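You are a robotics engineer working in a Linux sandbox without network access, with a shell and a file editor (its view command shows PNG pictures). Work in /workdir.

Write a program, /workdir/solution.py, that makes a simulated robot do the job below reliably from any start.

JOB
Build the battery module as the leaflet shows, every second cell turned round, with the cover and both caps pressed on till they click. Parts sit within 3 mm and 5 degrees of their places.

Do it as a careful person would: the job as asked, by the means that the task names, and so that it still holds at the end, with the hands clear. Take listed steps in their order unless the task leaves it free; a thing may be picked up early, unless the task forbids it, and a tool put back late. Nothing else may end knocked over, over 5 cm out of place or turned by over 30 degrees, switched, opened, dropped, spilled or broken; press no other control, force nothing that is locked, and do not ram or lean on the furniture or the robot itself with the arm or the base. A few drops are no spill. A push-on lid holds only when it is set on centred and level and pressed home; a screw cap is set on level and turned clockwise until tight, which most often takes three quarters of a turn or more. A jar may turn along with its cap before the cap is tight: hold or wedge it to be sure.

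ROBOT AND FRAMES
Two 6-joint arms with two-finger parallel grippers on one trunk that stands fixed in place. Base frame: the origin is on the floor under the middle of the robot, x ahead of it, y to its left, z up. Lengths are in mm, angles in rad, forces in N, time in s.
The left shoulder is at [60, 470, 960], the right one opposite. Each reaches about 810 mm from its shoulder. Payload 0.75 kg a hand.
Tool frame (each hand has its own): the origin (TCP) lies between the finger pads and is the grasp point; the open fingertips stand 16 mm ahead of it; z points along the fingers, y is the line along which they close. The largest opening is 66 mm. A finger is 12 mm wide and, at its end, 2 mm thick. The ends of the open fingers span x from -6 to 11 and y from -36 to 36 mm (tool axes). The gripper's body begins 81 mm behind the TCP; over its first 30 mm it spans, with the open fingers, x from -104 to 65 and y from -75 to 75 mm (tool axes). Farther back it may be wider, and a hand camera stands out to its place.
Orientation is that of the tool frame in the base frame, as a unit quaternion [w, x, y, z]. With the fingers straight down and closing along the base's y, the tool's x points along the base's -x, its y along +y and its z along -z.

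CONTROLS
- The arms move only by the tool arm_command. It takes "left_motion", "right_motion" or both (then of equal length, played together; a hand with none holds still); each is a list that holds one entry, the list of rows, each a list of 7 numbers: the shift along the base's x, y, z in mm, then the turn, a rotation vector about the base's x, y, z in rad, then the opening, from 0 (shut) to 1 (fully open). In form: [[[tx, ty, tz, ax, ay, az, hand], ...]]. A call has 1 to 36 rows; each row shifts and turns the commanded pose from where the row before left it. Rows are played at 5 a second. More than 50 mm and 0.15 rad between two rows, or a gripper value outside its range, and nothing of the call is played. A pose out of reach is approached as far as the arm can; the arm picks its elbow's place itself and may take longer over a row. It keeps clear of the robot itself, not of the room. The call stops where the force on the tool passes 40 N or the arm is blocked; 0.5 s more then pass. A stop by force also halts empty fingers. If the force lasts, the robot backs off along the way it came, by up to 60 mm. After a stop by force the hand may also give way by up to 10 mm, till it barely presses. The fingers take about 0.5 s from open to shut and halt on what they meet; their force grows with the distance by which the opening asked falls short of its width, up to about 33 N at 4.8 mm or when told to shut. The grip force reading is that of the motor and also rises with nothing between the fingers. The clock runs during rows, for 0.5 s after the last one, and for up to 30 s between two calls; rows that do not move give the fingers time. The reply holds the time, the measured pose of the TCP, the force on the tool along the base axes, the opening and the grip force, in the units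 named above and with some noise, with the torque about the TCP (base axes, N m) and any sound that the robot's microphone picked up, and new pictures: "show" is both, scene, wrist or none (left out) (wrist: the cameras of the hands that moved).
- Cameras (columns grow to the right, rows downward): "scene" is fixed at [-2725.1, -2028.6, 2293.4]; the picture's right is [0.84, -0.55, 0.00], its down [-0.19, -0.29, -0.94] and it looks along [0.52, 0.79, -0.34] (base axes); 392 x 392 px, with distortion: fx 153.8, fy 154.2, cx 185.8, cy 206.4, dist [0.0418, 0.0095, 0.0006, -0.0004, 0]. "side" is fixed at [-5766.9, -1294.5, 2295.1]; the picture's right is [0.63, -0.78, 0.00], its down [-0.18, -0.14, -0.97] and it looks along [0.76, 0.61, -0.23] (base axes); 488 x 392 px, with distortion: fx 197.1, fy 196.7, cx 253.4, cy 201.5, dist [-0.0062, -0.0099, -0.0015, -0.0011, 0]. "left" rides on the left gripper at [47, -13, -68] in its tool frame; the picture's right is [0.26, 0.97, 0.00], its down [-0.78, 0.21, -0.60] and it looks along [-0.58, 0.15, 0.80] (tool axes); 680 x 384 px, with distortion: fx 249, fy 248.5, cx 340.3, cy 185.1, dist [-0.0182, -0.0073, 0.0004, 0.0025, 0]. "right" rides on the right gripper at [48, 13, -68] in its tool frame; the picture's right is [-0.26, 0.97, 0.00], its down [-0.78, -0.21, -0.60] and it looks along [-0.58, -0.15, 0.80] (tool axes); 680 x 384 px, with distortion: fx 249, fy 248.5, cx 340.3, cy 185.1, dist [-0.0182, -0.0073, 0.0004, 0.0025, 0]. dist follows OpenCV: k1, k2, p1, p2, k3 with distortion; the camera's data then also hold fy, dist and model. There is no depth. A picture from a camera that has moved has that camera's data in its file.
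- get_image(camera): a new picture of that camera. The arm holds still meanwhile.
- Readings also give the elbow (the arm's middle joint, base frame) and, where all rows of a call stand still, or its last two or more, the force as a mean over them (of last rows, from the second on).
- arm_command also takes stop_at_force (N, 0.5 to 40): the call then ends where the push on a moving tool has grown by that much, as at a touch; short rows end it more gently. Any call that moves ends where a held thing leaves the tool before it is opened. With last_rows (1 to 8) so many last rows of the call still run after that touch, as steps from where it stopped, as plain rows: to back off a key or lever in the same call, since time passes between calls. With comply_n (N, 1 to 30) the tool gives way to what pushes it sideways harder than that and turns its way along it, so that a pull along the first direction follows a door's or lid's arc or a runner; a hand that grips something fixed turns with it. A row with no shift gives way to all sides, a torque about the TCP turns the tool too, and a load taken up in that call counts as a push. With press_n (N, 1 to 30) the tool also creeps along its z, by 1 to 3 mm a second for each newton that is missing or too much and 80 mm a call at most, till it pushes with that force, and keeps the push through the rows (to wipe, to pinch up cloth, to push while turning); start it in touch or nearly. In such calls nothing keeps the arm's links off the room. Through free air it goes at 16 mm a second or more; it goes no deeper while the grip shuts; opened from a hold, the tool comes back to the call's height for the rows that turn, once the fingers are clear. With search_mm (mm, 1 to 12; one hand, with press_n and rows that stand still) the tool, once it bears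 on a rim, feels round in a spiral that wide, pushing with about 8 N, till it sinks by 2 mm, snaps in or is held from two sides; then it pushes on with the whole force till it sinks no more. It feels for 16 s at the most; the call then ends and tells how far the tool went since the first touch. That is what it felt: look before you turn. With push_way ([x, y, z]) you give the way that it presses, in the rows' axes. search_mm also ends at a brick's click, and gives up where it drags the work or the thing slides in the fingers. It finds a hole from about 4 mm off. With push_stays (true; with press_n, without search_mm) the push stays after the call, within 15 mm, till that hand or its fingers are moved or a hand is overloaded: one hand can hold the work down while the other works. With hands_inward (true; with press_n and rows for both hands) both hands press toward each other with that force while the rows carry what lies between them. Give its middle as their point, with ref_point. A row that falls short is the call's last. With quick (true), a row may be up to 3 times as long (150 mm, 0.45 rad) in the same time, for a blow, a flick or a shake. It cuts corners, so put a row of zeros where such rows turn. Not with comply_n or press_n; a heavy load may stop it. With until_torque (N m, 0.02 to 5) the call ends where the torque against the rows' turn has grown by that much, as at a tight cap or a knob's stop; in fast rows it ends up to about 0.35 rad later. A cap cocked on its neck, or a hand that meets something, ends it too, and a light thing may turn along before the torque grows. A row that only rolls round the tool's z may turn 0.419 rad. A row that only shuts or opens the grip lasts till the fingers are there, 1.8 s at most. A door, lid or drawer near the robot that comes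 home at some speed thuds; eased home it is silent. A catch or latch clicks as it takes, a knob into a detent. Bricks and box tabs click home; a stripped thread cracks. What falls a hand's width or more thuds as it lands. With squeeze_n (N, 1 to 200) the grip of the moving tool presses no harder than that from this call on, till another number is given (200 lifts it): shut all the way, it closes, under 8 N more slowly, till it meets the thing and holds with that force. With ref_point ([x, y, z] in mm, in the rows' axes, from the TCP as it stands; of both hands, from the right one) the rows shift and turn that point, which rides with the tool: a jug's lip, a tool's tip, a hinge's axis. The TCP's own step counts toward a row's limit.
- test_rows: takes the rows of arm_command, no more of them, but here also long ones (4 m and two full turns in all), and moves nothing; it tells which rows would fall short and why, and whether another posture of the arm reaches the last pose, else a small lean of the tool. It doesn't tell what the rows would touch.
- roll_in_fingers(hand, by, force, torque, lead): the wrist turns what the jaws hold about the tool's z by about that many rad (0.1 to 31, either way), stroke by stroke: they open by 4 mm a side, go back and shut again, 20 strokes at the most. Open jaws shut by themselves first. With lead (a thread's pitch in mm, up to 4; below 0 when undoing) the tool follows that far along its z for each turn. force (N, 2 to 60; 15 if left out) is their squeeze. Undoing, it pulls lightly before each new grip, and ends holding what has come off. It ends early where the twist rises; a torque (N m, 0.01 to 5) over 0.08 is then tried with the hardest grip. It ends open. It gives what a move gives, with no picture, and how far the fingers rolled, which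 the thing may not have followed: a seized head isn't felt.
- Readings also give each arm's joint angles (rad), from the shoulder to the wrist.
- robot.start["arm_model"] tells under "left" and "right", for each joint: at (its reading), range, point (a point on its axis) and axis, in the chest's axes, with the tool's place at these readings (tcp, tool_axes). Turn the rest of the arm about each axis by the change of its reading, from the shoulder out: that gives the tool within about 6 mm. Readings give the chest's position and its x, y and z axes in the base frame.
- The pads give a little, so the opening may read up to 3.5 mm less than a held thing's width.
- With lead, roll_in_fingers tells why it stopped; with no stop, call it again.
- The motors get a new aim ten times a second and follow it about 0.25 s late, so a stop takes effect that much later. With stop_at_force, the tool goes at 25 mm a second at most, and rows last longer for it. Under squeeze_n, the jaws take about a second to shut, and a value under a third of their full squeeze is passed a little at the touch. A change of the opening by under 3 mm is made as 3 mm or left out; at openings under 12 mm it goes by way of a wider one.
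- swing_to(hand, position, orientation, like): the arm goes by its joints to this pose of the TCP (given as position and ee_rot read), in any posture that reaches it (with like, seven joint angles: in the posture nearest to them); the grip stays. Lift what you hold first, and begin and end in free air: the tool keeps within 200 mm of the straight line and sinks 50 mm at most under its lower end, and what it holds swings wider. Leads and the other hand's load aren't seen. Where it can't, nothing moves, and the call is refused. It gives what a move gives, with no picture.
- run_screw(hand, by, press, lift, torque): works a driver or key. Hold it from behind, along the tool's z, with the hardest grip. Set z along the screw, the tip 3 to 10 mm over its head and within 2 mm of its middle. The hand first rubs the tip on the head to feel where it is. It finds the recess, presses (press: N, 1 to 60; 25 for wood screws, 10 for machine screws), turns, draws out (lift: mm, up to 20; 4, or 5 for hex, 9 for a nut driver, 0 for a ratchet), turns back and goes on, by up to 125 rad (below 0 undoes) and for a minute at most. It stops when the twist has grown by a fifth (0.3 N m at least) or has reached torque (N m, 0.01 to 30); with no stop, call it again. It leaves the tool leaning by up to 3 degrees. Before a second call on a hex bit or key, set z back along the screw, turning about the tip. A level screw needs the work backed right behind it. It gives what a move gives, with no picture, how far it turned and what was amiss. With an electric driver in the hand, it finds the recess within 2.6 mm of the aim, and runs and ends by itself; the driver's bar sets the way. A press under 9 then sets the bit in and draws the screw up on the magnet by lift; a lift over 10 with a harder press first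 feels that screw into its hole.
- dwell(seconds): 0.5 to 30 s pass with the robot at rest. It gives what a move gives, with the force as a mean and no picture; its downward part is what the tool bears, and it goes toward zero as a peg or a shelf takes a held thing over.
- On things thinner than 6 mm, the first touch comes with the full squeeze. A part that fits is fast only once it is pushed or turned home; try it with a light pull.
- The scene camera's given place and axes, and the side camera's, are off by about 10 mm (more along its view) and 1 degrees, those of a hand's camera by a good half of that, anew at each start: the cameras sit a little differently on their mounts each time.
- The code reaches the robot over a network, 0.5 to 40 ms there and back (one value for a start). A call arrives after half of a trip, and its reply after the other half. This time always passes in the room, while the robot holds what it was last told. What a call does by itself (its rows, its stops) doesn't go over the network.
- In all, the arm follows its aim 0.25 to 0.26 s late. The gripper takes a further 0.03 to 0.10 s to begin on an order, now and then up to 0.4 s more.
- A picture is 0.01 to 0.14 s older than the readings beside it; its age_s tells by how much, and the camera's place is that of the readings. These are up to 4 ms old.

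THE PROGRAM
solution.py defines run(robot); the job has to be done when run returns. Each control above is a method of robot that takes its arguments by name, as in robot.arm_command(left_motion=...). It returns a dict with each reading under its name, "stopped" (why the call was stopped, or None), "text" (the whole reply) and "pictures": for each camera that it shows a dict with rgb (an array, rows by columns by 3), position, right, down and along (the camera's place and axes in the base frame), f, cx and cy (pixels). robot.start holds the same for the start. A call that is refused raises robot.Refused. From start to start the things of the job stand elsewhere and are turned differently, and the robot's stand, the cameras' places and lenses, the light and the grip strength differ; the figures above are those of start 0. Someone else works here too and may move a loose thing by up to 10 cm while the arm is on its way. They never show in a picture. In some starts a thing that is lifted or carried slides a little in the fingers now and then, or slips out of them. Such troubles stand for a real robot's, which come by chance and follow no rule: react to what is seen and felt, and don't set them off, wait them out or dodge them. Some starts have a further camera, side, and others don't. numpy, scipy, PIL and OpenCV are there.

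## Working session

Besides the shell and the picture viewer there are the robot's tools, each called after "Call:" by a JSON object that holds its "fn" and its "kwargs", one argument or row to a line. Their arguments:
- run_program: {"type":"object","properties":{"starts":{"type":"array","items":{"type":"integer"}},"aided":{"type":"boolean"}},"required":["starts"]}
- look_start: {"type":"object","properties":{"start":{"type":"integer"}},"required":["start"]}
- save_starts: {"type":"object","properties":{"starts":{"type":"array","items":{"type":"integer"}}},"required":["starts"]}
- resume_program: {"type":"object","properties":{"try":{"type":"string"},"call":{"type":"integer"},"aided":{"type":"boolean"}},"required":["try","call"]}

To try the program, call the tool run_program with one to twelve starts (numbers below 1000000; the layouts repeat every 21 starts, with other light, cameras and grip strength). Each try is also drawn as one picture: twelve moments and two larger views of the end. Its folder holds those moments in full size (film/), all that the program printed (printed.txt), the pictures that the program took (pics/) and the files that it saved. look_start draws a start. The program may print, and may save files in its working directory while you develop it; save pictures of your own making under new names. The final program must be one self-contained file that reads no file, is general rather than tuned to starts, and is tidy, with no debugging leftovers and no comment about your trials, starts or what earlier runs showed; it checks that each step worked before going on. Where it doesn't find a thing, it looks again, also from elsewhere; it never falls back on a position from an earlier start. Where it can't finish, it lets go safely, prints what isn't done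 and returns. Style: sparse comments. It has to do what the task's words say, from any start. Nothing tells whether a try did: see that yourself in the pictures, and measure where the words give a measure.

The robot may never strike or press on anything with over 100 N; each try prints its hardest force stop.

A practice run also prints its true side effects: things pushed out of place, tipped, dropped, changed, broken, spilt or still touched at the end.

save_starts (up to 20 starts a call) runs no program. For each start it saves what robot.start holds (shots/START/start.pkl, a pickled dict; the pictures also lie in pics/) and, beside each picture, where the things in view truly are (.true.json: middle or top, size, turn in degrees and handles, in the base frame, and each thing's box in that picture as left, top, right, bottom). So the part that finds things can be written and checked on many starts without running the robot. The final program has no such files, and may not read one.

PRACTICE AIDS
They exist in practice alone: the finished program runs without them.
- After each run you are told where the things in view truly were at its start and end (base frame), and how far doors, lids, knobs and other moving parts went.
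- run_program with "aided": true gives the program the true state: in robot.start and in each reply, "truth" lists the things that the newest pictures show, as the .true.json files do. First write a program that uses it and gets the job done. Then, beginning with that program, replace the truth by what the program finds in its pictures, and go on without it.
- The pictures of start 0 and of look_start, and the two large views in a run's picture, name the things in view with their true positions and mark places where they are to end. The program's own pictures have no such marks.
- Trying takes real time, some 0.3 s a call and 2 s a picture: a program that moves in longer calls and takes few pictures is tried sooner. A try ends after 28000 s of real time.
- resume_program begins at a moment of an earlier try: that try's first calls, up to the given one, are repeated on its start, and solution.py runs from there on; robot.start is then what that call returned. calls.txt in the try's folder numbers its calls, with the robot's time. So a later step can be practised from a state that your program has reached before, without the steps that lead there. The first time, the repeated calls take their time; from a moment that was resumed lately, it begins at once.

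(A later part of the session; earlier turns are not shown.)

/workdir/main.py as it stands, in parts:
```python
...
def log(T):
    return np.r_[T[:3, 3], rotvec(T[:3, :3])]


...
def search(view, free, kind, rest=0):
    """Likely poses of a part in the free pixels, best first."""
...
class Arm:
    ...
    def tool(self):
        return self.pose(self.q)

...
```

Call:
{"fn": "run_program", "kwargs": {
  "starts": [21,22,23,24,25,26],
  "aided": true
}}

```text
start 21: the program ran to its end; ended at 205 s after 76 calls; force stops 0; side effects: none; picture: runs/028_start21/film.png
truly, at the start (base frame, mm): slim prismatic cell middle [449.0, -65.0, 795.0], turned -32.0 degrees; slim prismatic cell middle [677.0, 109.0, 795.0], turned -117.0 degrees; slim prismatic cell middle [436.0, 177.0, 795.0], turned -96.0 degrees; slim prismatic cell middle [605.0, 213.0, 795.0], turned -159.0 degrees; cell separator middle [592.0, -257.0, 792.0], turned -115.0 degrees; push-on link middle [524.0, -452.0, 748.0], turned 65.0 degrees; cell separator middle [566.0, -311.0, 792.0], turned -115.0 degrees; push-on link middle [518.0, -602.0, 748.0], turned -163.0 degrees; cell separator middle [540.0, -366.0, 792.0], turned -115.0 degrees; push-on link middle [305.0, -344.0, 748.0], turned -25.0 degrees; module cover middle [780.0, -486.0, 765.0], turned 38.0 degrees; black terminal cap middle [532.0, 250.0, 751.0], turned 69.0 degrees; red terminal cap middle [567.0, 347.0, 751.0], turned -137.0 degrees; module case middle [555.0, -100.0, 798.0], turned -90.0 degrees
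truly, at the end (base frame, mm): slim prismatic cell middle [315.0, -203.0, 796.0], turned 135.0 degrees; slim prismatic cell middle [677.0, 109.0, 795.0], turned -117.0 degrees; slim prismatic cell middle [436.0, 177.0, 795.0], turned -96.0 degrees; slim prismatic cell middle [605.0, 213.0, 795.0], turned -159.0 degrees; cell separator middle [592.0, -257.0, 792.0], turned -115.0 degrees; push-on link middle [524.0, -452.0, 748.0], turned 65.0 degrees; cell separator middle [566.0, -311.0, 792.0], turned -115.0 degrees; push-on link middle [518.0, -602.0, 748.0], turned -163.0 degrees; cell separator middle [540.0, -366.0, 792.0], turned -115.0 degrees; push-on link middle [305.0, -344.0, 748.0], turned -25.0 degrees; module cover middle [780.0, -486.0, 765.0], turned 38.0 degrees; red terminal cap middle [567.0, 347.0, 751.0], turned -137.0 degrees; module case middle [555.0, -100.0, 798.0], turned -90.0 degrees; separator stand middle [566.0, -311.0, 755.0], turned -115.0 degrees
r/main.py", line 1827, in achieve
    raise Stuck(step.name)
main.Stuck: cell 1

start 22: the program ran to its end; ended at 208 s after 91 calls; force stops 16, the hardest at 40 N; side effects: pm cell1 is still touched; pm cell1 does not stay where it was left; picture: runs/028_start22/film.png
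truly, at the start (base frame, mm): slim prismatic cell middle [448.0, -62.0, 795.0], turned 31.0 degrees; slim prismatic cell middle [513.0, 94.0, 795.0], turned 57.0 degrees; slim prismatic cell middle [610.0, 181.0, 795.0], turned 83.0 degrees; slim prismatic cell middle [394.0, 146.0, 795.0], turned -175.0 degrees; cell separator middle [480.0, -228.0, 792.0], turned -93.0 degrees; push-on link middle [727.0, -321.0, 748.0], turned 35.0 degrees; cell separator middle [477.0, -288.0, 792.0], turned -93.0 degrees; push-on link middle [567.0, -427.0, 748.0], turned 78.0 degrees; cell separator middle [474.0, -348.0, 792.0], turned -93.0 degrees; push-on link middle [632.0, -469.0, 748.0], turned 59.0 degrees; module cover middle [698.0, -186.0, 765.0], turned 82.0 degrees; black terminal cap middle [644.0, 350.0, 751.0], turned 110.0 degrees; red terminal cap middle [589.0, 379.0, 751.0], turned 125.0 degrees; separator stand middle [477.0, -288.0, 755.0], turned -93.0 degrees; module case middle [555.0, -100.0, 798.0], turned -90.0 degrees
truly, at the end (base frame, mm): slim prismatic cell middle [556.0, -55.0, 920.0], turned -90.0 degrees; slim prismatic cell middle [513.0, 94.0, 795.0], turned 57.0 degrees; slim prismatic cell middle [610.0, 181.0, 795.0], turned 83.0 degrees; slim prismatic cell middle [394.0, 146.0, 795.0], turned -175.0 degrees; cell separator middle [480.0, -228.0, 792.0], turned -93.0 degrees; push-on link middle [727.0, -321.0, 748.0], turned 35.0 degrees; cell separator middle [477.0, -288.0, 792.0], turned -93.0 degrees; push-on link middle [567.0, -427.0, 748.0], turned 78.0 degrees; cell separator middle [474.0, -348.0, 792.0], turned -93.0 degrees; push-on link middle [632.0, -469.0, 748.0], turned 59.0 degrees; module cover middle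 [698.0, -186.0, 765.0], turned 82.0 degrees; black terminal cap middle [644.0, 350.0, 751.0], turned 110.0 degrees; red terminal cap middle [589.0, 379.0, 751.0], turned 125.0 degrees; module case middle [555.0, -100.0, 798.0], turned -90.0 degrees; separator stand middle [477.0, -288.0, 755.0], turned -93.0 degrees; leaflet middle [927.0, -93.0, 873.0], turned -90.0 degrees
r/main.py", line 1827, in achieve
    raise Stuck(step.name)
main.Stuck: cell 1

start 23: the program ran to its end; ended at 633 s after 242 calls; force stops 16, the hardest at 40 N; side effects: pm cell3 is still touched; picture: runs/028_start23/film.png
truly, at the start (base frame, mm): slim prismatic cell middle [291.0, -44.0, 795.0], turned -170.0 degrees; slim prismatic cell middle [414.0, 171.0, 795.0], turned 43.0 degrees; slim prismatic cell middle [615.0, 115.0, 795.0], turned -75.0 degrees; slim prismatic cell middle [495.0, 346.0, 795.0], turned 4.0 degrees; cell separator middle [399.0, -161.0, 792.0], turned -77.0 degrees; push-on link middle [591.0, -476.0, 748.0], turned 100.0 degrees; cell separator middle [412.0, -219.0, 792.0], turned -77.0 degrees; push-on link middle [314.0, -385.0, 748.0], turned -85.0 degrees; cell separator middle [425.0, -278.0, 792.0], turned -77.0 degrees; push-on link middle [380.0, -383.0, 748.0], turned -127.0 degrees; module cover middle [580.0, -231.0, 765.0], turned -55.0 degrees; black terminal cap middle [468.0, 482.0, 751.0], turned -20.0 degrees; red terminal cap middle [676.0, 283.0, 751.0], turned -38.0 degrees; module case middle [455.0, 0.0, 798.0], turned -90.0 degrees; separator stand middle [412.0, -219.0, 755.0], turned -77.0 degrees
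truly, at the end (base frame, mm): slim prismatic cell middle [454.0, -16.0, 808.0], turned -90.0 degrees; slim prismatic cell middle [454.0, 17.0, 808.0], turned 90.0 degrees; slim prismatic cell middle [597.0, 222.0, 956.0], turned -66.0 degrees; slim prismatic cell middle [455.0, 50.0, 808.0], turned -90.0 degrees; cell separator middle [399.0, -161.0, 792.0], turned -77.0 degrees; push-on link middle [591.0, -476.0, 748.0], turned 100.0 degrees; cell separator middle [412.0, -219.0, 792.0], turned -77.0 degrees; push-on link middle [314.0, -385.0, 748.0], turned -85.0 degrees; cell separator middle [425.0, -278.0, 792.0], turned -77.0 degrees; push-on link middle [380.0, -383.0, 748.0], turned -127.0 degrees; module cover middle [580.0, -231.0, 765.0], turned -55.0 degrees; black terminal cap middle [468.0, 482.0, 751.0], turned -20.0 degrees; red terminal cap middle [676.0, 283.0, 751.0], turned -38.0 degrees; module case middle [455.0, 0.0, 798.0], turned -90.0 degrees; leaflet middle [813.0, -12.0, 873.0], turned -87.0 degrees; separator stand middle [412.0, -219.0, 755.0], turned -77.0 degrees
r/main.py", line 1827, in achieve
    raise Stuck(step.name)
main.Stuck: cell 4

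start 24: the program ran to its end; ended at 643 s after 241 calls; force stops 21, the hardest at 40 N; side effects: pm cell1 is still touched; pm cell1 does not stay where it was left; picture: runs/028_start24/film.png
truly, at the start (base frame, mm): slim prismatic cell middle [704.0, -183.0, 795.0], turned 41.0 degrees; slim prismatic cell middle [595.0, 159.0, 795.0], turned -161.0 degrees; slim prismatic cell middle [491.0, 113.0, 795.0], turned -170.0 degrees; slim prismatic cell middle [435.0, 243.0, 795.0], turned 31.0 degrees; cell separator middle [540.0, -314.0, 792.0], turned -80.0 degrees; push-on link middle [518.0, -537.0, 748.0], turned -90.0 degrees; cell separator middle [551.0, -373.0, 792.0], turned -80.0 degrees; push-on link middle [386.0, -331.0, 748.0], turned 18.0 degrees; cell separator middle [561.0, -432.0, 792.0], turned -80.0 degrees; push-on link middle [433.0, -460.0, 748.0], turned 56.0 degrees; module cover middle [760.0, -400.0, 765.0], turned -133.0 degrees; black terminal cap middle [524.0, 362.0, 751.0], turned 180.0 degrees; red terminal cap middle [560.0, 423.0, 751.0], turned 134.0 degrees; module case middle [555.0, -100.0, 798.0], turned -90.0 degrees; separator stand middle [551.0, -373.0, 755.0], turned -80.0 degrees
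truly, at the end (base frame, mm): slim prismatic cell middle [674.0, -204.0, 918.0], turned 55.0 degrees; slim prismatic cell middle [408.0, 273.0, 796.0], turned -65.0 degrees; slim prismatic cell middle [555.0, -117.0, 808.0], turned -90.0 degrees; slim prismatic cell middle [555.0, -51.0, 808.0], turned -90.0 degrees; cell separator middle [540.0, -314.0, 792.0], turned -80.0 degrees; push-on link middle [518.0, -537.0, 748.0], turned -90.0 degrees; cell separator middle [551.0, -373.0, 792.0], turned -80.0 degrees; push-on link middle [386.0, -331.0, 748.0], turned 18.0 degrees; cell separator middle [561.0, -432.0, 792.0], turned -80.0 degrees; push-on link middle [433.0, -460.0, 748.0], turned 56.0 degrees; module cover middle [760.0, -400.0, 765.0], turned -133.0 degrees; black terminal cap middle [524.0, 362.0, 751.0], turned 180.0 degrees; red terminal cap middle [560.0, 423.0, 751.0], turned 134.0 degrees; module case middle [555.0, -101.0, 798.0], turned -90.0 degrees; separator stand middle [551.0, -373.0, 755.0], turned -80.0 degrees; leaflet middle [904.0, -29.0, 873.0], turned -90.0 degrees
r/main.py", line 1827, in achieve
    raise Stuck(step.name)
main.Stuck: cell 2

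start 25: the program ran to its end; ended at 838 s after 288 calls; force stops 9, the hardest at 40 N; side effects: none; picture: runs/028_start25/film.png
truly, at the start (base frame, mm): slim prismatic cell middle [349.0, -73.0, 795.0], turned 22.0 degrees; slim prismatic cell middle [560.0, 134.0, 795.0], turned -2.0 degrees; slim prismatic cell middle [362.0, 105.0, 795.0], turned 27.0 degrees; slim prismatic cell middle [480.0, 248.0, 795.0], turned -3.0 degrees; cell separator middle [448.0, -280.0, 792.0], turned -83.0 degrees; push-on link middle [742.0, -471.0, 748.0], turned 155.0 degrees; cell separator middle [455.0, -339.0, 792.0], turned -83.0 degrees; push-on link middle [411.0, -167.0, 748.0], turned 173.0 degrees; cell separator middle [463.0, -399.0, 792.0], turned -83.0 degrees; push-on link middle [664.0, -485.0, 748.0], turned -168.0 degrees; module cover middle [645.0, -345.0, 765.0], turned 101.0 degrees; black terminal cap middle [416.0, 285.0, 751.0], turned 76.0 degrees; red terminal cap middle [470.0, 380.0, 751.0], turned 176.0 degrees; module case middle [505.0, -100.0, 798.0], turned -90.0 degrees; separator stand middle [455.0, -339.0, 755.0], turned -83.0 degrees
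truly, at the end (base frame, mm): slim prismatic cell middle [506.0, -50.0, 808.0], turned -90.0 degrees; slim prismatic cell middle [274.0, 71.0, 796.0], turned -22.0 degrees; slim prismatic cell middle [506.0, -116.0, 808.0], turned -90.0 degrees; slim prismatic cell middle [506.0, -83.0, 808.0], turned 90.0 degrees; cell separator middle [448.0, -280.0, 792.0], turned -83.0 degrees; push-on link middle [742.0, -471.0, 748.0], turned 155.0 degrees; cell separator middle [455.0, -339.0, 792.0], turned -83.0 degrees; push-on link middle [411.0, -167.0, 748.0], turned 173.0 degrees; cell separator middle [463.0, -399.0, 792.0], turned -83.0 degrees; push-on link middle [664.0, -485.0, 748.0], turned -168.0 degrees; module cover middle [645.0, -345.0, 765.0], turned 101.0 degrees; black terminal cap middle [416.0, 285.0, 751.0], turned 76.0 degrees; red terminal cap middle [470.0, 380.0, 751.0], turned 176.0 degrees; module case middle [505.0, -100.0, 798.0], turned -90.0 degrees; separator stand middle [455.0, -339.0, 755.0], turned -83.0 degrees
r/main.py", line 1827, in achieve
    raise Stuck(step.name)
main.Stuck: cell 4

start 26: the program ran to its end; ended at 291 s after 105 calls; force stops 13, the hardest at 40 N; side effects: pm cell2 is still touched; pm cell2 does not stay where it was left; picture: runs/028_start26/film.png
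truly, at the start (base frame, mm): slim prismatic cell middle [415.0, -47.0, 795.0], turned -22.0 degrees; slim prismatic cell middle [497.0, 89.0, 795.0], turned -19.0 degrees; slim prismatic cell middle [395.0, 142.0, 795.0], turned -73.0 degrees; slim prismatic cell middle [454.0, 264.0, 795.0], turned -76.0 degrees; cell separator middle [516.0, -250.0, 792.0], turned -84.0 degrees; push-on link middle [415.0, -242.0, 748.0], turned -114.0 degrees; cell separator middle [523.0, -309.0, 792.0], turned -84.0 degrees; push-on link middle [432.0, -389.0, 748.0], turned 78.0 degrees; cell separator middle [529.0, -369.0, 792.0], turned -84.0 degrees; module cover middle [728.0, -312.0, 765.0], turned -77.0 degrees; black terminal cap middle [558.0, 156.0, 751.0], turned -37.0 degrees; red terminal cap middle [505.0, 408.0, 751.0], turned 15.0 degrees; module case middle [555.0, -100.0, 798.0], turned -90.0 degrees; separator stand middle [523.0, -309.0, 755.0], turned -84.0 degrees
truly, at the end (base frame, mm): slim prismatic cell middle [555.0, -50.0, 808.0], turned -90.0 degrees; slim prismatic cell middle [310.0, 42.0, 958.0], turned 17.0 degrees; slim prismatic cell middle [395.0, 142.0, 795.0], turned -73.0 degrees; slim prismatic cell middle [454.0, 264.0, 795.0], turned -76.0 degrees; cell separator middle [516.0, -250.0, 792.0], turned -84.0 degrees; push-on link middle [415.0, -242.0, 748.0], turned -114.0 degrees; cell separator middle [523.0, -309.0, 792.0], turned -84.0 degrees; push-on link middle [432.0, -389.0, 748.0], turned 78.0 degrees; cell separator middle [529.0, -369.0, 792.0], turned -84.0 degrees; module cover middle [728.0, -312.0, 765.0], turned -77.0 degrees; black terminal cap middle [558.0, 156.0, 751.0], turned -37.0 degrees; red terminal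 cap middle [505.0, 408.0, 751.0], turned 15.0 degrees; module case middle [554.0, -100.0, 798.0], turned -90.0 degrees
r/main.py", line 1827, in achieve
    raise Stuck(step.name)
main.Stuck: cell 3
```

```bash
cd /workdir; cat > dev/rep.py <<'E'
import sys,glob,re
for d in sorted(glob.glob(f'/workdir/runs/{sys.argv[1]}*_start*')):
    try: L=open(d+'/log.txt').read().split('\n')
    except OSError: continue
    ck=[l for l in L if ' == ' in l]
    print('##',d.split('/')[-1],'FINISHED' if any('FINISHED' in l for l in L) else 'FAILED',ck[-1] if ck else '','gates',sum(' gate ' in l for l in L))
    for l in L:
        if re.search(sys.argv[2] if len(sys.argv)>2 else r'TROUBLE|  # (?!.*heard: snap$)|moved|hunt|slip\?|Error|Stuck|lacking \[\'|inspect',l): print('   ',l[:150])
E
python3 dev/rep.py 028
```

```text
## 028_start21 FAILED 73 == cell 1 t=200 cpu=33 gates 0
    32 TROUBLE out of reach
    40 TROUBLE out of reach
    43 TROUBLE out of reach
    46 TROUBLE out of reach
    49 TROUBLE out of reach
    52 TROUBLE out of reach
    55 TROUBLE out of reach
    58 TROUBLE out of reach
    61 TROUBLE out of reach
    64 TROUBLE out of reach
    67 TROUBLE out of reach
    70 TROUBLE out of reach
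    73 TROUBLE out of reach
    76 TROUBLE out of reach
        raise Stuck(step.name)
    main.Stuck: cell 1
## 028_start22 FAILED 88 == cell 1 t=204 cpu=14 gates 2
    48   # arm_command stopped in row 3 (right hand): the force on the tool passed its limit at 40 N (the readings are from after the stop); the commanded
    51   # arm_command stopped in row 4 (right hand): the force on the tool passed its limit at 40 N (the readings are from after the stop); the commanded
    51 TROUBLE stopped in row 4 (right hand): the force on the tool passed its limit at 40 N (the readings are from
    54   # arm_command stopped in row 3 (right hand): the force on the tool passed its limit at 40 N (the readings are from after the stop); the commanded
    54 TROUBLE stopped in row 3 (right hand): the force on the tool passed its limit at 40 N (the readings are from
    57   # arm_command stopped in row 3 (right hand): the force on the tool passed its limit at 40 N (the readings are from after the stop); the commanded
    57 TROUBLE stopped in row 3 (right hand): the force on the tool passed its limit at 40 N (the readings are from
    58   # arm_command stopped in row 7 (right hand): the force on the tool passed its limit at 40 N (the readings are from after the stop); the commanded
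    58 TROUBLE stopped in row 7 (right hand): the force on the tool passed its limit at 40 N (the readings are from
    61   # arm_command stopped in row 9 (right hand): the force on the tool passed its limit at 40 N (the readings are from after the stop); the commanded
    61 TROUBLE stopped in row 9 (right hand): the force on the tool passed its limit at 40 N (the readings are from
    64   # arm_command stopped in row 4 (right hand): the force on the tool passed its limit at 40 N (the readings are from after the stop); the commanded
    64 TROUBLE stopped in row 4 (right hand): the force on the tool passed its limit at 40 N (the readings are from
    67   # arm_command stopped in row 3 (right hand): the force on the tool passed its limit at 40 N (the readings are from after the stop); the commanded
    67 TROUBLE stopped in row 3 (right hand): the force on the tool passed its limit at 40 N (the readings are from
    70   # arm_command stopped in row 3 (right hand): the force on the tool passed its limit at 40 N (the readings are from after the stop); the commanded
    70 TROUBLE stopped in row 3 (right hand): the force on the tool passed its limit at 40 N (the readings are from
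    73   # arm_command stopped in row 4 (right hand): the force on the tool passed its limit at 40 N (the readings are from after the stop); the commanded
    73 TROUBLE stopped in row 4 (right hand): the force on the tool passed its limit at 40 N (the readings are from
    76   # arm_command stopped in row 3 (right hand): the force on the tool passed its limit at 40 N (the readings are from after the stop); the commanded
    76 TROUBLE stopped in row 3 (right hand): the force on the tool passed its limit at 40 N (the readings are from
    79   # arm_command stopped in row 4 (right hand): the force on the tool passed its limit at 40 N (the readings are from after the stop); the commanded
    79 TROUBLE stopped in row 4 (right hand): the force on the tool passed its limit at 40 N (the readings are from
    82   # arm_command stopped in row 5 (right hand): the force on the tool passed its limit at 40 N (the readings are from after the stop); the commanded
    82 TROUBLE stopped in row 5 (right hand): the force on the tool passed its limit at 40 N (the readings are from
    85   # arm_command stopped in row 4 (right hand): the force on the tool passed its limit at 40 N (the readings are from after the stop); the commanded
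    85 TROUBLE stopped in row 4 (right hand): the force on the tool passed its limit at 40 N (the readings are from
    88   # arm_command stopped in row 4 (right hand): the force on the tool passed its limit at 40 N (the readings are from after the stop); the commanded
    88 TROUBLE stopped in row 4 (right hand): the force on the tool passed its limit at 40 N (the readings are from
    91   # arm_command stopped in row 4 (right hand): the force on the tool passed its limit at 40 N (the readings are from after the stop); the commanded
    91 TROUBLE stopped in row 4 (right hand): the force on the tool passed its limit at 40 N (the readings are from
        raise Stuck(step.name)
    main.Stuck: cell 1
## 028_start23 FAILED 239 == cell 4 t=627 cpu=46 gates 14
    132 slip? 0.30 0.86
    145 slip? 0.36 0.86
    225   # arm_command stopped in row 10 (left hand): the force on the tool passed its limit at 40 N (the readings are from after the stop); the commande
    225 TROUBLE stopped in row 10 (left hand): the force on the tool passed its limit at 40 N (the readings are from
    226   # arm_command stopped in row 6 (left hand): the force on the tool passed its limit at 40 N (the readings are from after the stop); the commanded
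    226 TROUBLE stopped in row 6 (left hand): the force on the tool passed its limit at 40 N (the readings are from 
    227   # arm_command stopped in row 15 (left hand): the force on the tool passed its limit at 40 N (the readings are from after the stop); the commande
    227 TROUBLE stopped in row 15 (left hand): the force on the tool passed its limit at 40 N (the readings are from
    228   # arm_command stopped in row 5 (left hand): the force on the tool passed its limit at 40 N (the readings are from after the stop); the commanded
    228 TROUBLE stopped in row 5 (left hand): the force on the tool passed its limit at 40 N (the readings are from 
    229   # arm_command stopped in row 4 (left hand): the force on the tool passed its limit at 40 N (the readings are from after the stop); the commanded
    229 TROUBLE stopped in row 4 (left hand): the force on the tool passed its limit at 40 N (the readings are from 
    230   # arm_command stopped in row 9 (left hand): the force on the tool passed its limit at 40 N (the readings are from after the stop); the commanded
    230 TROUBLE stopped in row 9 (left hand): the force on the tool passed its limit at 40 N (the readings are from 
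    231   # arm_command stopped in row 4 (left hand): the force on the tool passed its limit at 40 N (the readings are from after the stop); the commanded
    231 TROUBLE stopped in row 4 (left hand): the force on the tool passed its limit at 40 N (the readings are from 
    232   # arm_command stopped in row 4 (left hand): the force on the tool passed its limit at 40 N (the readings are from after the stop); the commanded
    232 TROUBLE stopped in row 4 (left hand): the force on the tool passed its limit at 40 N (the readings are from 
    233   # arm_command stopped in row 5 (left hand): the force on the tool passed its limit at 40 N (the readings are from after the stop); the commanded
    233 TROUBLE stopped in row 5 (left hand): the force on the tool passed its limit at 40 N (the readings are from 
    234   # arm_command stopped in row 3 (left hand): the force on the tool passed its limit at 40 N (the readings are from after the stop); the commanded
    234 TROUBLE stopped in row 3 (left hand): the force on the tool passed its limit at 40 N (the readings are from 
    235   # arm_command stopped in row 5 (left hand): the force on the tool passed its limit at 40 N (the readings are from after the stop); the commanded
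    235 TROUBLE stopped in row 5 (left hand): the force on the tool passed its limit at 40 N (the readings are from 
    236   # arm_command stopped in row 4 (left hand): the force on the tool passed its limit at 40 N (the readings are from after the stop); the commanded
    236 TROUBLE stopped in row 4 (left hand): the force on the tool passed its limit at 40 N (the readings are from 
    237   # arm_command stopped in row 10 (left hand): the force on the tool passed its limit at 40 N (the readings are from after the stop); the commande
    237 TROUBLE stopped in row 10 (left hand): the force on the tool passed its limit at 40 N (the readings are from
    238   # arm_command stopped in row 4 (left hand): the force on the tool passed its limit at 40 N (the readings are from after the stop); the commanded
    238 TROUBLE stopped in row 4 (left hand): the force on the tool passed its limit at 40 N (the readings are from 
    239   # arm_command stopped in row 6 (left hand): the force on the tool passed its limit at 40 N (the readings are from after the stop); the commanded
    239 TROUBLE stopped in row 6 (left hand): the force on the tool passed its limit at 40 N (the readings are from 
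    242   # arm_command stopped in row 10 (left hand): the force on the tool passed its limit at 40 N (the readings are from after the stop); the commande
    242 TROUBLE stopped in row 10 (left hand): the force on the tool passed its limit at 40 N (the readings are from
        raise Stuck(step.name)
    main.Stuck: cell 4
## 028_start24 FAILED 240 == cell 2 t=641 cpu=58 gates 9
    43 TROUBLE out of reach
    67   # arm_command stopped in row 4 (right hand): the force on the tool passed its limit at 40 N (the readings are from after the stop); the commanded
    70   # arm_command stopped in row 4 (right hand): the force on the tool passed its limit at 40 N (the readings are from after the stop); the commanded
    70 TROUBLE stopped in row 4 (right hand): the force on the tool passed its limit at 40 N (the readings are from
    73   # arm_command stopped in row 3 (right hand): the force on the tool passed its limit at 40 N (the readings are from after the stop); the commanded
    73 TROUBLE stopped in row 3 (right hand): the force on the tool passed its limit at 40 N (the readings are from
    76   # arm_command stopped in row 3 (right hand): the force on the tool passed its limit at 40 N (the readings are from after the stop); the commanded
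    76 TROUBLE stopped in row 3 (right hand): the force on the tool passed its limit at 40 N (the readings are from
    79   # arm_command stopped in row 4 (right hand): the force on the tool passed its limit at 40 N (the readings are from after the stop); the commanded
    79 TROUBLE stopped in row 4 (right hand): the force on the tool passed its limit at 40 N (the readings are from
    82   # arm_command stopped in row 3 (right hand): the force on the tool passed its limit at 40 N (the readings are from after the stop); the commanded
    82 TROUBLE stopped in row 3 (right hand): the force on the tool passed its limit at 40 N (the readings are from
    85   # arm_command stopped in row 3 (right hand): the force on the tool passed its limit at 40 N (the readings are from after the stop); the commanded
    85 TROUBLE stopped in row 3 (right hand): the force on the tool passed its limit at 40 N (the readings are from
    88   # arm_command stopped in row 3 (right hand): the force on the tool passed its limit at 40 N (the readings are from after the stop); the commanded
    88 TROUBLE stopped in row 3 (right hand): the force on the tool passed its limit at 40 N (the readings are from
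    152   # arm_command stopped in row 6 (right hand): the force on the tool passed its limit at 40 N (the readings are from after the stop); the commande
    152 TROUBLE stopped in row 6 (right hand): the force on the tool passed its limit at 40 N (the readings are from
    193   # arm_command stopped in row 7 (left hand): the force on the tool passed its limit at 40 N (the readings are from after the stop); the commanded
    193 TROUBLE stopped in row 7 (left hand): the force on the tool passed its limit at 40 N (the readings are from 
    195   # swing_to stopped (left hand): the force on the tool passed its limit at 40 N (the readings are from after the stop); the commanded pose is now
    197   # arm_command stopped in row 4 (left hand): the force on the tool passed its limit at 40 N (the readings are from after the stop); the commanded
    197 TROUBLE stopped in row 4 (left hand): the force on the tool passed its limit at 40 N (the readings are from 
    219   # arm_command stopped in row 17 (left hand): the held thing left the tool; the commanded pose is now the measured one
    219 TROUBLE stopped in row 17 (left hand): the held thing left the tool; the commanded pose is now the measured 
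    232   # arm_command stopped in row 9 (right hand): the arm was blocked; the commanded pose is now the measured one
    232 TROUBLE stopped in row 9 (right hand): the arm was blocked; the commanded pose is now the measured one
    233   # arm_command stopped in row 7 (right hand): the force on the tool passed its limit at 40 N (the readings are from after the stop); the commande
    233 TROUBLE stopped in row 7 (right hand): the force on the tool passed its limit at 40 N (the readings are from
    234   # arm_command stopped in row 7 (right hand): the force on the tool passed its limit at 40 N (the readings are from after the stop); the commande
    234 TROUBLE stopped in row 7 (right hand): the force on the tool passed its limit at 40 N (the readings are from
    235   # arm_command stopped in row 22 (right hand): the force on the tool passed its limit at 40 N (the readings are from after the stop); the command
    235 TROUBLE stopped in row 22 (right hand): the force on the tool passed its limit at 40 N (the readings are fro
    236   # arm_command stopped in row 6 (right hand): the force on the tool passed its limit at 40 N (the readings are from after the stop); the commande
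    236 TROUBLE stopped in row 6 (right hand): the force on the tool passed its limit at 40 N (the readings are from
    237   # arm_command stopped in row 4 (right hand): the force on the tool passed its limit at 40 N (the readings are from after the stop); the commande
    237 TROUBLE stopped in row 4 (right hand): the force on the tool passed its limit at 40 N (the readings are from
    238   # arm_command stopped in row 5 (right hand): the force on the tool passed its limit at 40 N (the readings are from after the stop); the commande
    238 TROUBLE stopped in row 5 (right hand): the force on the tool passed its limit at 40 N (the readings are from
    239   # arm_command stopped in row 4 (right hand): the force on the tool passed its limit at 40 N (the readings are from after the stop); the commande
    239 TROUBLE stopped in row 4 (right hand): the force on the tool passed its limit at 40 N (the readings are from
    240   # arm_command stopped in row 10 (right hand): the force on the tool passed its limit at 40 N (the readings are from after the stop); the command
    240 TROUBLE stopped in row 10 (right hand): the force on the tool passed its limit at 40 N (the readings are fro
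    241   # arm_command stopped in row 4 (right hand): the force on the tool passed its limit at 40 N (the readings are from after the stop); the commande
    241 TROUBLE stopped in row 4 (right hand): the force on the tool passed its limit at 40 N (the readings are from
        raise Stuck(step.name)
    main.Stuck: cell 2
## 028_start25 FAILED 284 == above t=830 cpu=70 gates 10
    71   # arm_command stopped in row 10 (right hand): the force on the tool passed its limit at 40 N (the readings are from after the stop); the commande
    71 TROUBLE stopped in row 10 (right hand): the force on the tool passed its limit at 40 N (the readings are fro
    72   # arm_command stopped in row 5 (right hand): the force on the tool passed its limit at 40 N (the readings are from after the stop); the commanded
    72 TROUBLE stopped in row 5 (right hand): the force on the tool passed its limit at 40 N (the readings are from
    73   # arm_command stopped in row 5 (right hand): the force on the tool passed its limit at 40 N (the readings are from after the stop); the commanded
    73 TROUBLE stopped in row 5 (right hand): the force on the tool passed its limit at 40 N (the readings are from
    74   # arm_command stopped in row 6 (right hand): the force on the tool passed its limit at 40 N (the readings are from after the stop); the commanded
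    74 TROUBLE stopped in row 6 (right hand): the force on the tool passed its limit at 40 N (the readings are from
    75   # arm_command stopped in row 6 (right hand): the force on the tool passed its limit at 40 N (the readings are from after the stop); the commanded
    75 TROUBLE stopped in row 6 (right hand): the force on the tool passed its limit at 40 N (the readings are from
    76   # arm_command stopped in row 14 (right hand): the force on the tool passed its limit at 40 N (the readings are from after the stop); the commande
    76 TROUBLE stopped in row 14 (right hand): the force on the tool passed its limit at 40 N (the readings are fro
    77   # arm_command stopped in row 4 (right hand): the force on the tool passed its limit at 40 N (the readings are from after the stop); the commanded
    77 TROUBLE stopped in row 4 (right hand): the force on the tool passed its limit at 40 N (the readings are from
    78   # arm_command stopped in row 4 (right hand): the force on the tool passed its limit at 40 N (the readings are from after the stop); the commanded
    78 TROUBLE stopped in row 4 (right hand): the force on the tool passed its limit at 40 N (the readings are from
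    79   # arm_command stopped in row 6 (right hand): the force on the tool passed its limit at 40 N (the readings are from after the stop); the commanded
    79 TROUBLE stopped in row 6 (right hand): the force on the tool passed its limit at 40 N (the readings are from
    89 slip? 0.63 0.88
        raise Stuck(step.name)
    main.Stuck: cell 4
## 028_start26 FAILED 104 == cell 3 t=289 cpu=26 gates 4
    90   # arm_command stopped in row 9 (right hand): the arm was blocked; the commanded pose is now the measured one
    90 TROUBLE stopped in row 9 (right hand): the arm was blocked; the commanded pose is now the measured one
    91   # arm_command stopped in row 7 (right hand): the force on the tool passed its limit at 40 N (the readings are from after the stop); the commanded
    91 TROUBLE stopped in row 7 (right hand): the force on the tool passed its limit at 40 N (the readings are from
    92   # arm_command stopped in row 7 (right hand): the force on the tool passed its limit at 40 N (the readings are from after the stop); the commanded
    92 TROUBLE stopped in row 7 (right hand): the force on the tool passed its limit at 40 N (the readings are from
    93   # arm_command stopped in row 10 (right hand): the force on the tool passed its limit at 40 N (the readings are from after the stop); the commande
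    93 TROUBLE stopped in row 10 (right hand): the force on the tool passed its limit at 40 N (the readings are fro
    94   # arm_command stopped in row 13 (right hand): the force on the tool passed its limit at 40 N (the readings are from after the stop); the commande
    94 TROUBLE stopped in row 13 (right hand): the force on the tool passed its limit at 40 N (the readings are fro
    95   # arm_command stopped in row 3 (right hand): the force on the tool passed its limit at 40 N (the readings are from after the stop); the commanded
    95 TROUBLE stopped in row 3 (right hand): the force on the tool passed its limit at 40 N (the readings are from
    96   # arm_command stopped in row 7 (right hand): the force on the tool passed its limit at 40 N (the readings are from after the stop); the commanded
    96 TROUBLE stopped in row 7 (right hand): the force on the tool passed its limit at 40 N (the readings are from
    97   # arm_command stopped in row 8 (right hand): the force on the tool passed its limit at 40 N (the readings are from after the stop); the commanded
    97 TROUBLE stopped in row 8 (right hand): the force on the tool passed its limit at 40 N (the readings are from
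    98   # arm_command stopped in row 4 (right hand): the force on the tool passed its limit at 40 N (the readings are from after the stop); the commanded
    98 TROUBLE stopped in row 4 (right hand): the force on the tool passed its limit at 40 N (the readings are from
    99   # arm_command stopped in row 4 (right hand): the force on the tool passed its limit at 40 N (the readings are from after the stop); the commanded
    99 TROUBLE stopped in row 4 (right hand): the force on the tool passed its limit at 40 N (the readings are from
    100   # arm_command stopped in row 4 (right hand): the force on the tool passed its limit at 40 N (the readings are from after the stop); the commande
    100 TROUBLE stopped in row 4 (right hand): the force on the tool passed its limit at 40 N (the readings are from
    101   # arm_command stopped in row 5 (right hand): the arm was blocked; the commanded pose is now the measured one
    101 TROUBLE stopped in row 5 (right hand): the arm was blocked; the commanded pose is now the measured one
    102   # arm_command stopped in row 5 (right hand): the arm was blocked; the commanded pose is now the measured one
    102 TROUBLE stopped in row 5 (right hand): the arm was blocked; the commanded pose is now the measured one
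    103   # arm_command stopped in row 5 (right hand): the force on the tool passed its limit at 40 N (the readings are from after the stop); the commande
    103 TROUBLE stopped in row 5 (right hand): the force on the tool passed its limit at 40 N (the readings are from
    104   # arm_command stopped in row 3 (right hand): the force on the tool passed its limit at 40 N (the readings are from after the stop); the commande
    104 TROUBLE stopped in row 3 (right hand): the force on the tool passed its limit at 40 N (the readings are from
    105   # arm_command stopped in row 4 (right hand): the force on the tool passed its limit at 40 N (the readings are from after the stop); the commande
    105 TROUBLE stopped in row 4 (right hand): the force on the tool passed its limit at 40 N (the readings are from
        raise Stuck(step.name)
    main.Stuck: cell 3
```

```bash
cd /workdir
cat > dev/rep.py <<'E'
import sys,glob,re,collections
for d in sorted(glob.glob(f'/workdir/runs/{sys.argv[1]}*_start*')):
    try: L=open(d+'/log.txt').read().split('\n')
    except OSError: continue
    ck=[l for l in L if ' == ' in l]
    c=collections.OrderedDict()
    for l in L:
        for k,p in (('F40','  # .*40 N'),('blocked','  # .*blocked'),('left tool','  # .*left the tool'),('reach','TROUBLE out of reach'),('thud','heard:(?! snap$)'),('moved',' moved'),('hunt',' hunt '),('slip?',r'slip\?'),('inspect',' inspect '),('setdown','set down')):
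            if re.search(p,l): c.setdefault(k,[]).append(l.split()[0])
        m=re.search(r'TROUBLE (?!stopped|out of reach)(.*)',l)
        if m: c.setdefault(m.group(1)[:40],[]).append(l.split()[0])
    err=[l for l in L if re.match(r'\S*(Error|Stuck|Trouble)',l)]
    print('##',d.split('/')[-1],'FINISHED' if any('FINISHED' in l for l in L) else 'FAILED '+' '.join(err[-1:])[:90],'|',ck[-1] if ck else '','gates',sum(' gate ' in l for l in L))
    if c: print('    '+'; '.join(f"{k}x{len(v)}@{','.join(v[:4])}" for k,v in c.items()))
E
head -c 600 runs/028_start22/calls.txt; cd dev; python3 - <<'E'
from data import *
for p in ('028_start22/ck/0051*','028_start22/ck/0054*','028_start23/ck/0225*','028_start23/ck/0228*','028_start24/ck/0070*','028_start24/ck/0232*','028_start25/ck/0071*','028_start26/ck/0090*','028_start26/ck/0095*','028_start21/ck/0032*','028_start21/ck/0040*'):
    job=ck(p);a=job.active
    print(p[4:],a.side,'q',a.q,'F',a.force,'tool',a.tool()[:3,3].round(),a.held and a.held.kind,'learnt',(a.learnt[:,1:3]*1e3).round().ravel())
print(a.reply['text'][:600])
E
```

```text
1 2.2 s swing_to
2 3.9 s swing_to
3 5.8 s arm_command
4 9.2 s arm_command
5 12.3 s arm_command
6 20.1 s arm_command
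7 21.3 s arm_command
8 29.0 s arm_command
9 32.0 s arm_command
10 35.7 s arm_command
11 40.5 s arm_command
12 45.7 s arm_command
13 47.6 s arm_command
14 51.0 s arm_command
15 54.0 s arm_command
16 61.8 s arm_command
17 62.9 s arm_command
18 70.7 s arm_command
19 73.6 s arm_command
20 77.4 s arm_command
21 82.2 s arm_command
22 87.3 s arm_command
23 102.5 s arm_command
24 103.6 s arm_command
25 105.1 s arm_command
26 107.5 s arm_command
27 108.8 s arm_command
28 110.9 s arm_commastart22/ck/0051* right q [ 0.9   0.75  1.03 -0.86  0.94  1.22] F [ -8.7 -12.   -4.8] tool [550. -48. 950.] cell learnt [ 2. -3. 28.  1.]
start22/ck/0054* right q [ 0.9   0.74  0.99 -0.82  0.99  1.16] F [-13.6 -15.7  -6.9] tool [549. -49. 960.] cell learnt [ 2. -3. 28.  1.]
start23/ck/0225* left q [-0.75  1.    0.82  0.75  1.05 -1.28] F [-3.6  2.9 -3. ] tool [605. 115. 854.] cell learnt [-0.  5.  1. -1.]
start23/ck/0228* left q [-0.75  0.99  0.51  0.59  1.42 -0.93] F [-17.3  17.1  -7.1] tool [588. 122. 939.] cell learnt [-0.  5.  1. -1.]
start24/ck/0070* right q [ 0.88  0.73  1.05 -0.83  0.93  1.25] F [ -9.5 -11.9  -5. ] tool [553. -54. 951.] cell learnt [  1. -10.  33.  -5.]
start24/ck/0232* right q [0.38 0.89 1.   0.45 0.58 2.55] F [-4.9 -0.7 -1.8] tool [ 676. -174.  859.] cell learnt [-5.  1.  9.  6.]
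start25/ck/0071* right q [0.92 0.94 0.98 0.78 0.96 1.71] F [-3.2 -4.2 -2. ] tool [357.  96. 843.] cell learnt [ 5. -1.  5. -2.]
start26/ck/0090* right q [0.84 1.   0.93 0.63 0.54 2.35] F [-0.3  0.  -0.6] tool [489.  82. 836.] cell learnt [ 2. -4.  2.  5.]
start26/ck/0095* right q [0.85 1.05 0.37 0.34 1.24 2.85] F [-10.9 -12.2  -4.5] tool [461.  78. 949.] cell learnt [ 2. -4.  2.  5.]
start21/ck/0032* right q [0.78 0.64 1.16 0.38 2.18 0.45] F [-12.9 -11.9  -7.6] tool [ 280. -158.  970.] cell learnt [-0. -1. -2. -1.]
start21/ck/0040* right q [ 0.79  0.91  0.95 -0.    2.18 -0.01] F [-11.7 -11.   -3.3] tool [ 343. -177.  883.] None learnt [-2. -1. -2.  3.]
clock: 148.9
left_position: [309.7, 499.9, 1032.2]
left_ee_rot: [0.004, -0.001, 1.0, 0.0]
left_wrist_force: [0.8, 0.3, -1.0]
left_torque: [0.05, -0.01, -0.02]
left_width: 66.0
left_grasp_force: 0.0
left_joint angles: [-0.12, -0.356, 0.0, 2.026, 0.002, 1.463, -0.119]
left_elbow: [11.8, 464.1, 1262.2]
right_position: [344.2, -183.0, 888.5]
right_ee_rot: [-0.402, -0.351, 0.83, -0.166]
right_wrist_force: [-11.7, -11.0, -3.3]
right_torque: [0.21, -0.29, 0.04]
right_width: 43.7
right_grasp_force: 0.2
right_joint angles: [0.791, 0.906, 0.0, 0.953, -0.002, 2.182, -0.01]
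right_elbow: [251.9, -276.0, 10
```

```bash
cd /workdir && wc -l src/*.py && ls dev runs | head -120
```

```text
  143 src/a_geometry.py
  150 src/b_shapes.py
  262 src/c_vision.py
   99 src/d_search.py
  211 src/e_arm.py
  220 src/f_world.py
  287 src/g_plan.py
   57 src/h_steps.py
  382 src/i_job.py
 1811 total
dev:
__pycache__
arm0.py
ba.py
ba2.py
build.py
bundle.py
c2.py
cam13.pkl
cam15.pkl
colstat.py
crop.py
data.py
ed.py
fingerfit.py
kd.pkl
kin.py
lay.py
mkset.py
models.py
mont.py
obj.pkl
ov.py
par.pkl
rep.py
shapefit.py
shim.py
sol_std.py
t_grip.py
t_plan.py
t_rel.py
t_survey.py
vis.py

runs:
002_start1
003_start7
004_start1
005_start6
006_start13
006_start15
008_start20
009_start10
009_start14
009_start19
009_start4
009_start8
009_start9
010_start3
011_start4
011_start8
012_start14
012_start2
012_start7
013_start7
014_start4
015_start13
015_start4
015_start8
016_start8
017_start8
018_start8
019_start8
020_start8
021_start8
022_start8
023_start8
024_start8
025_start8
026_start8
027_start8
028_start21
028_start22
028_start23
028_start24
028_start25
028_start26
```

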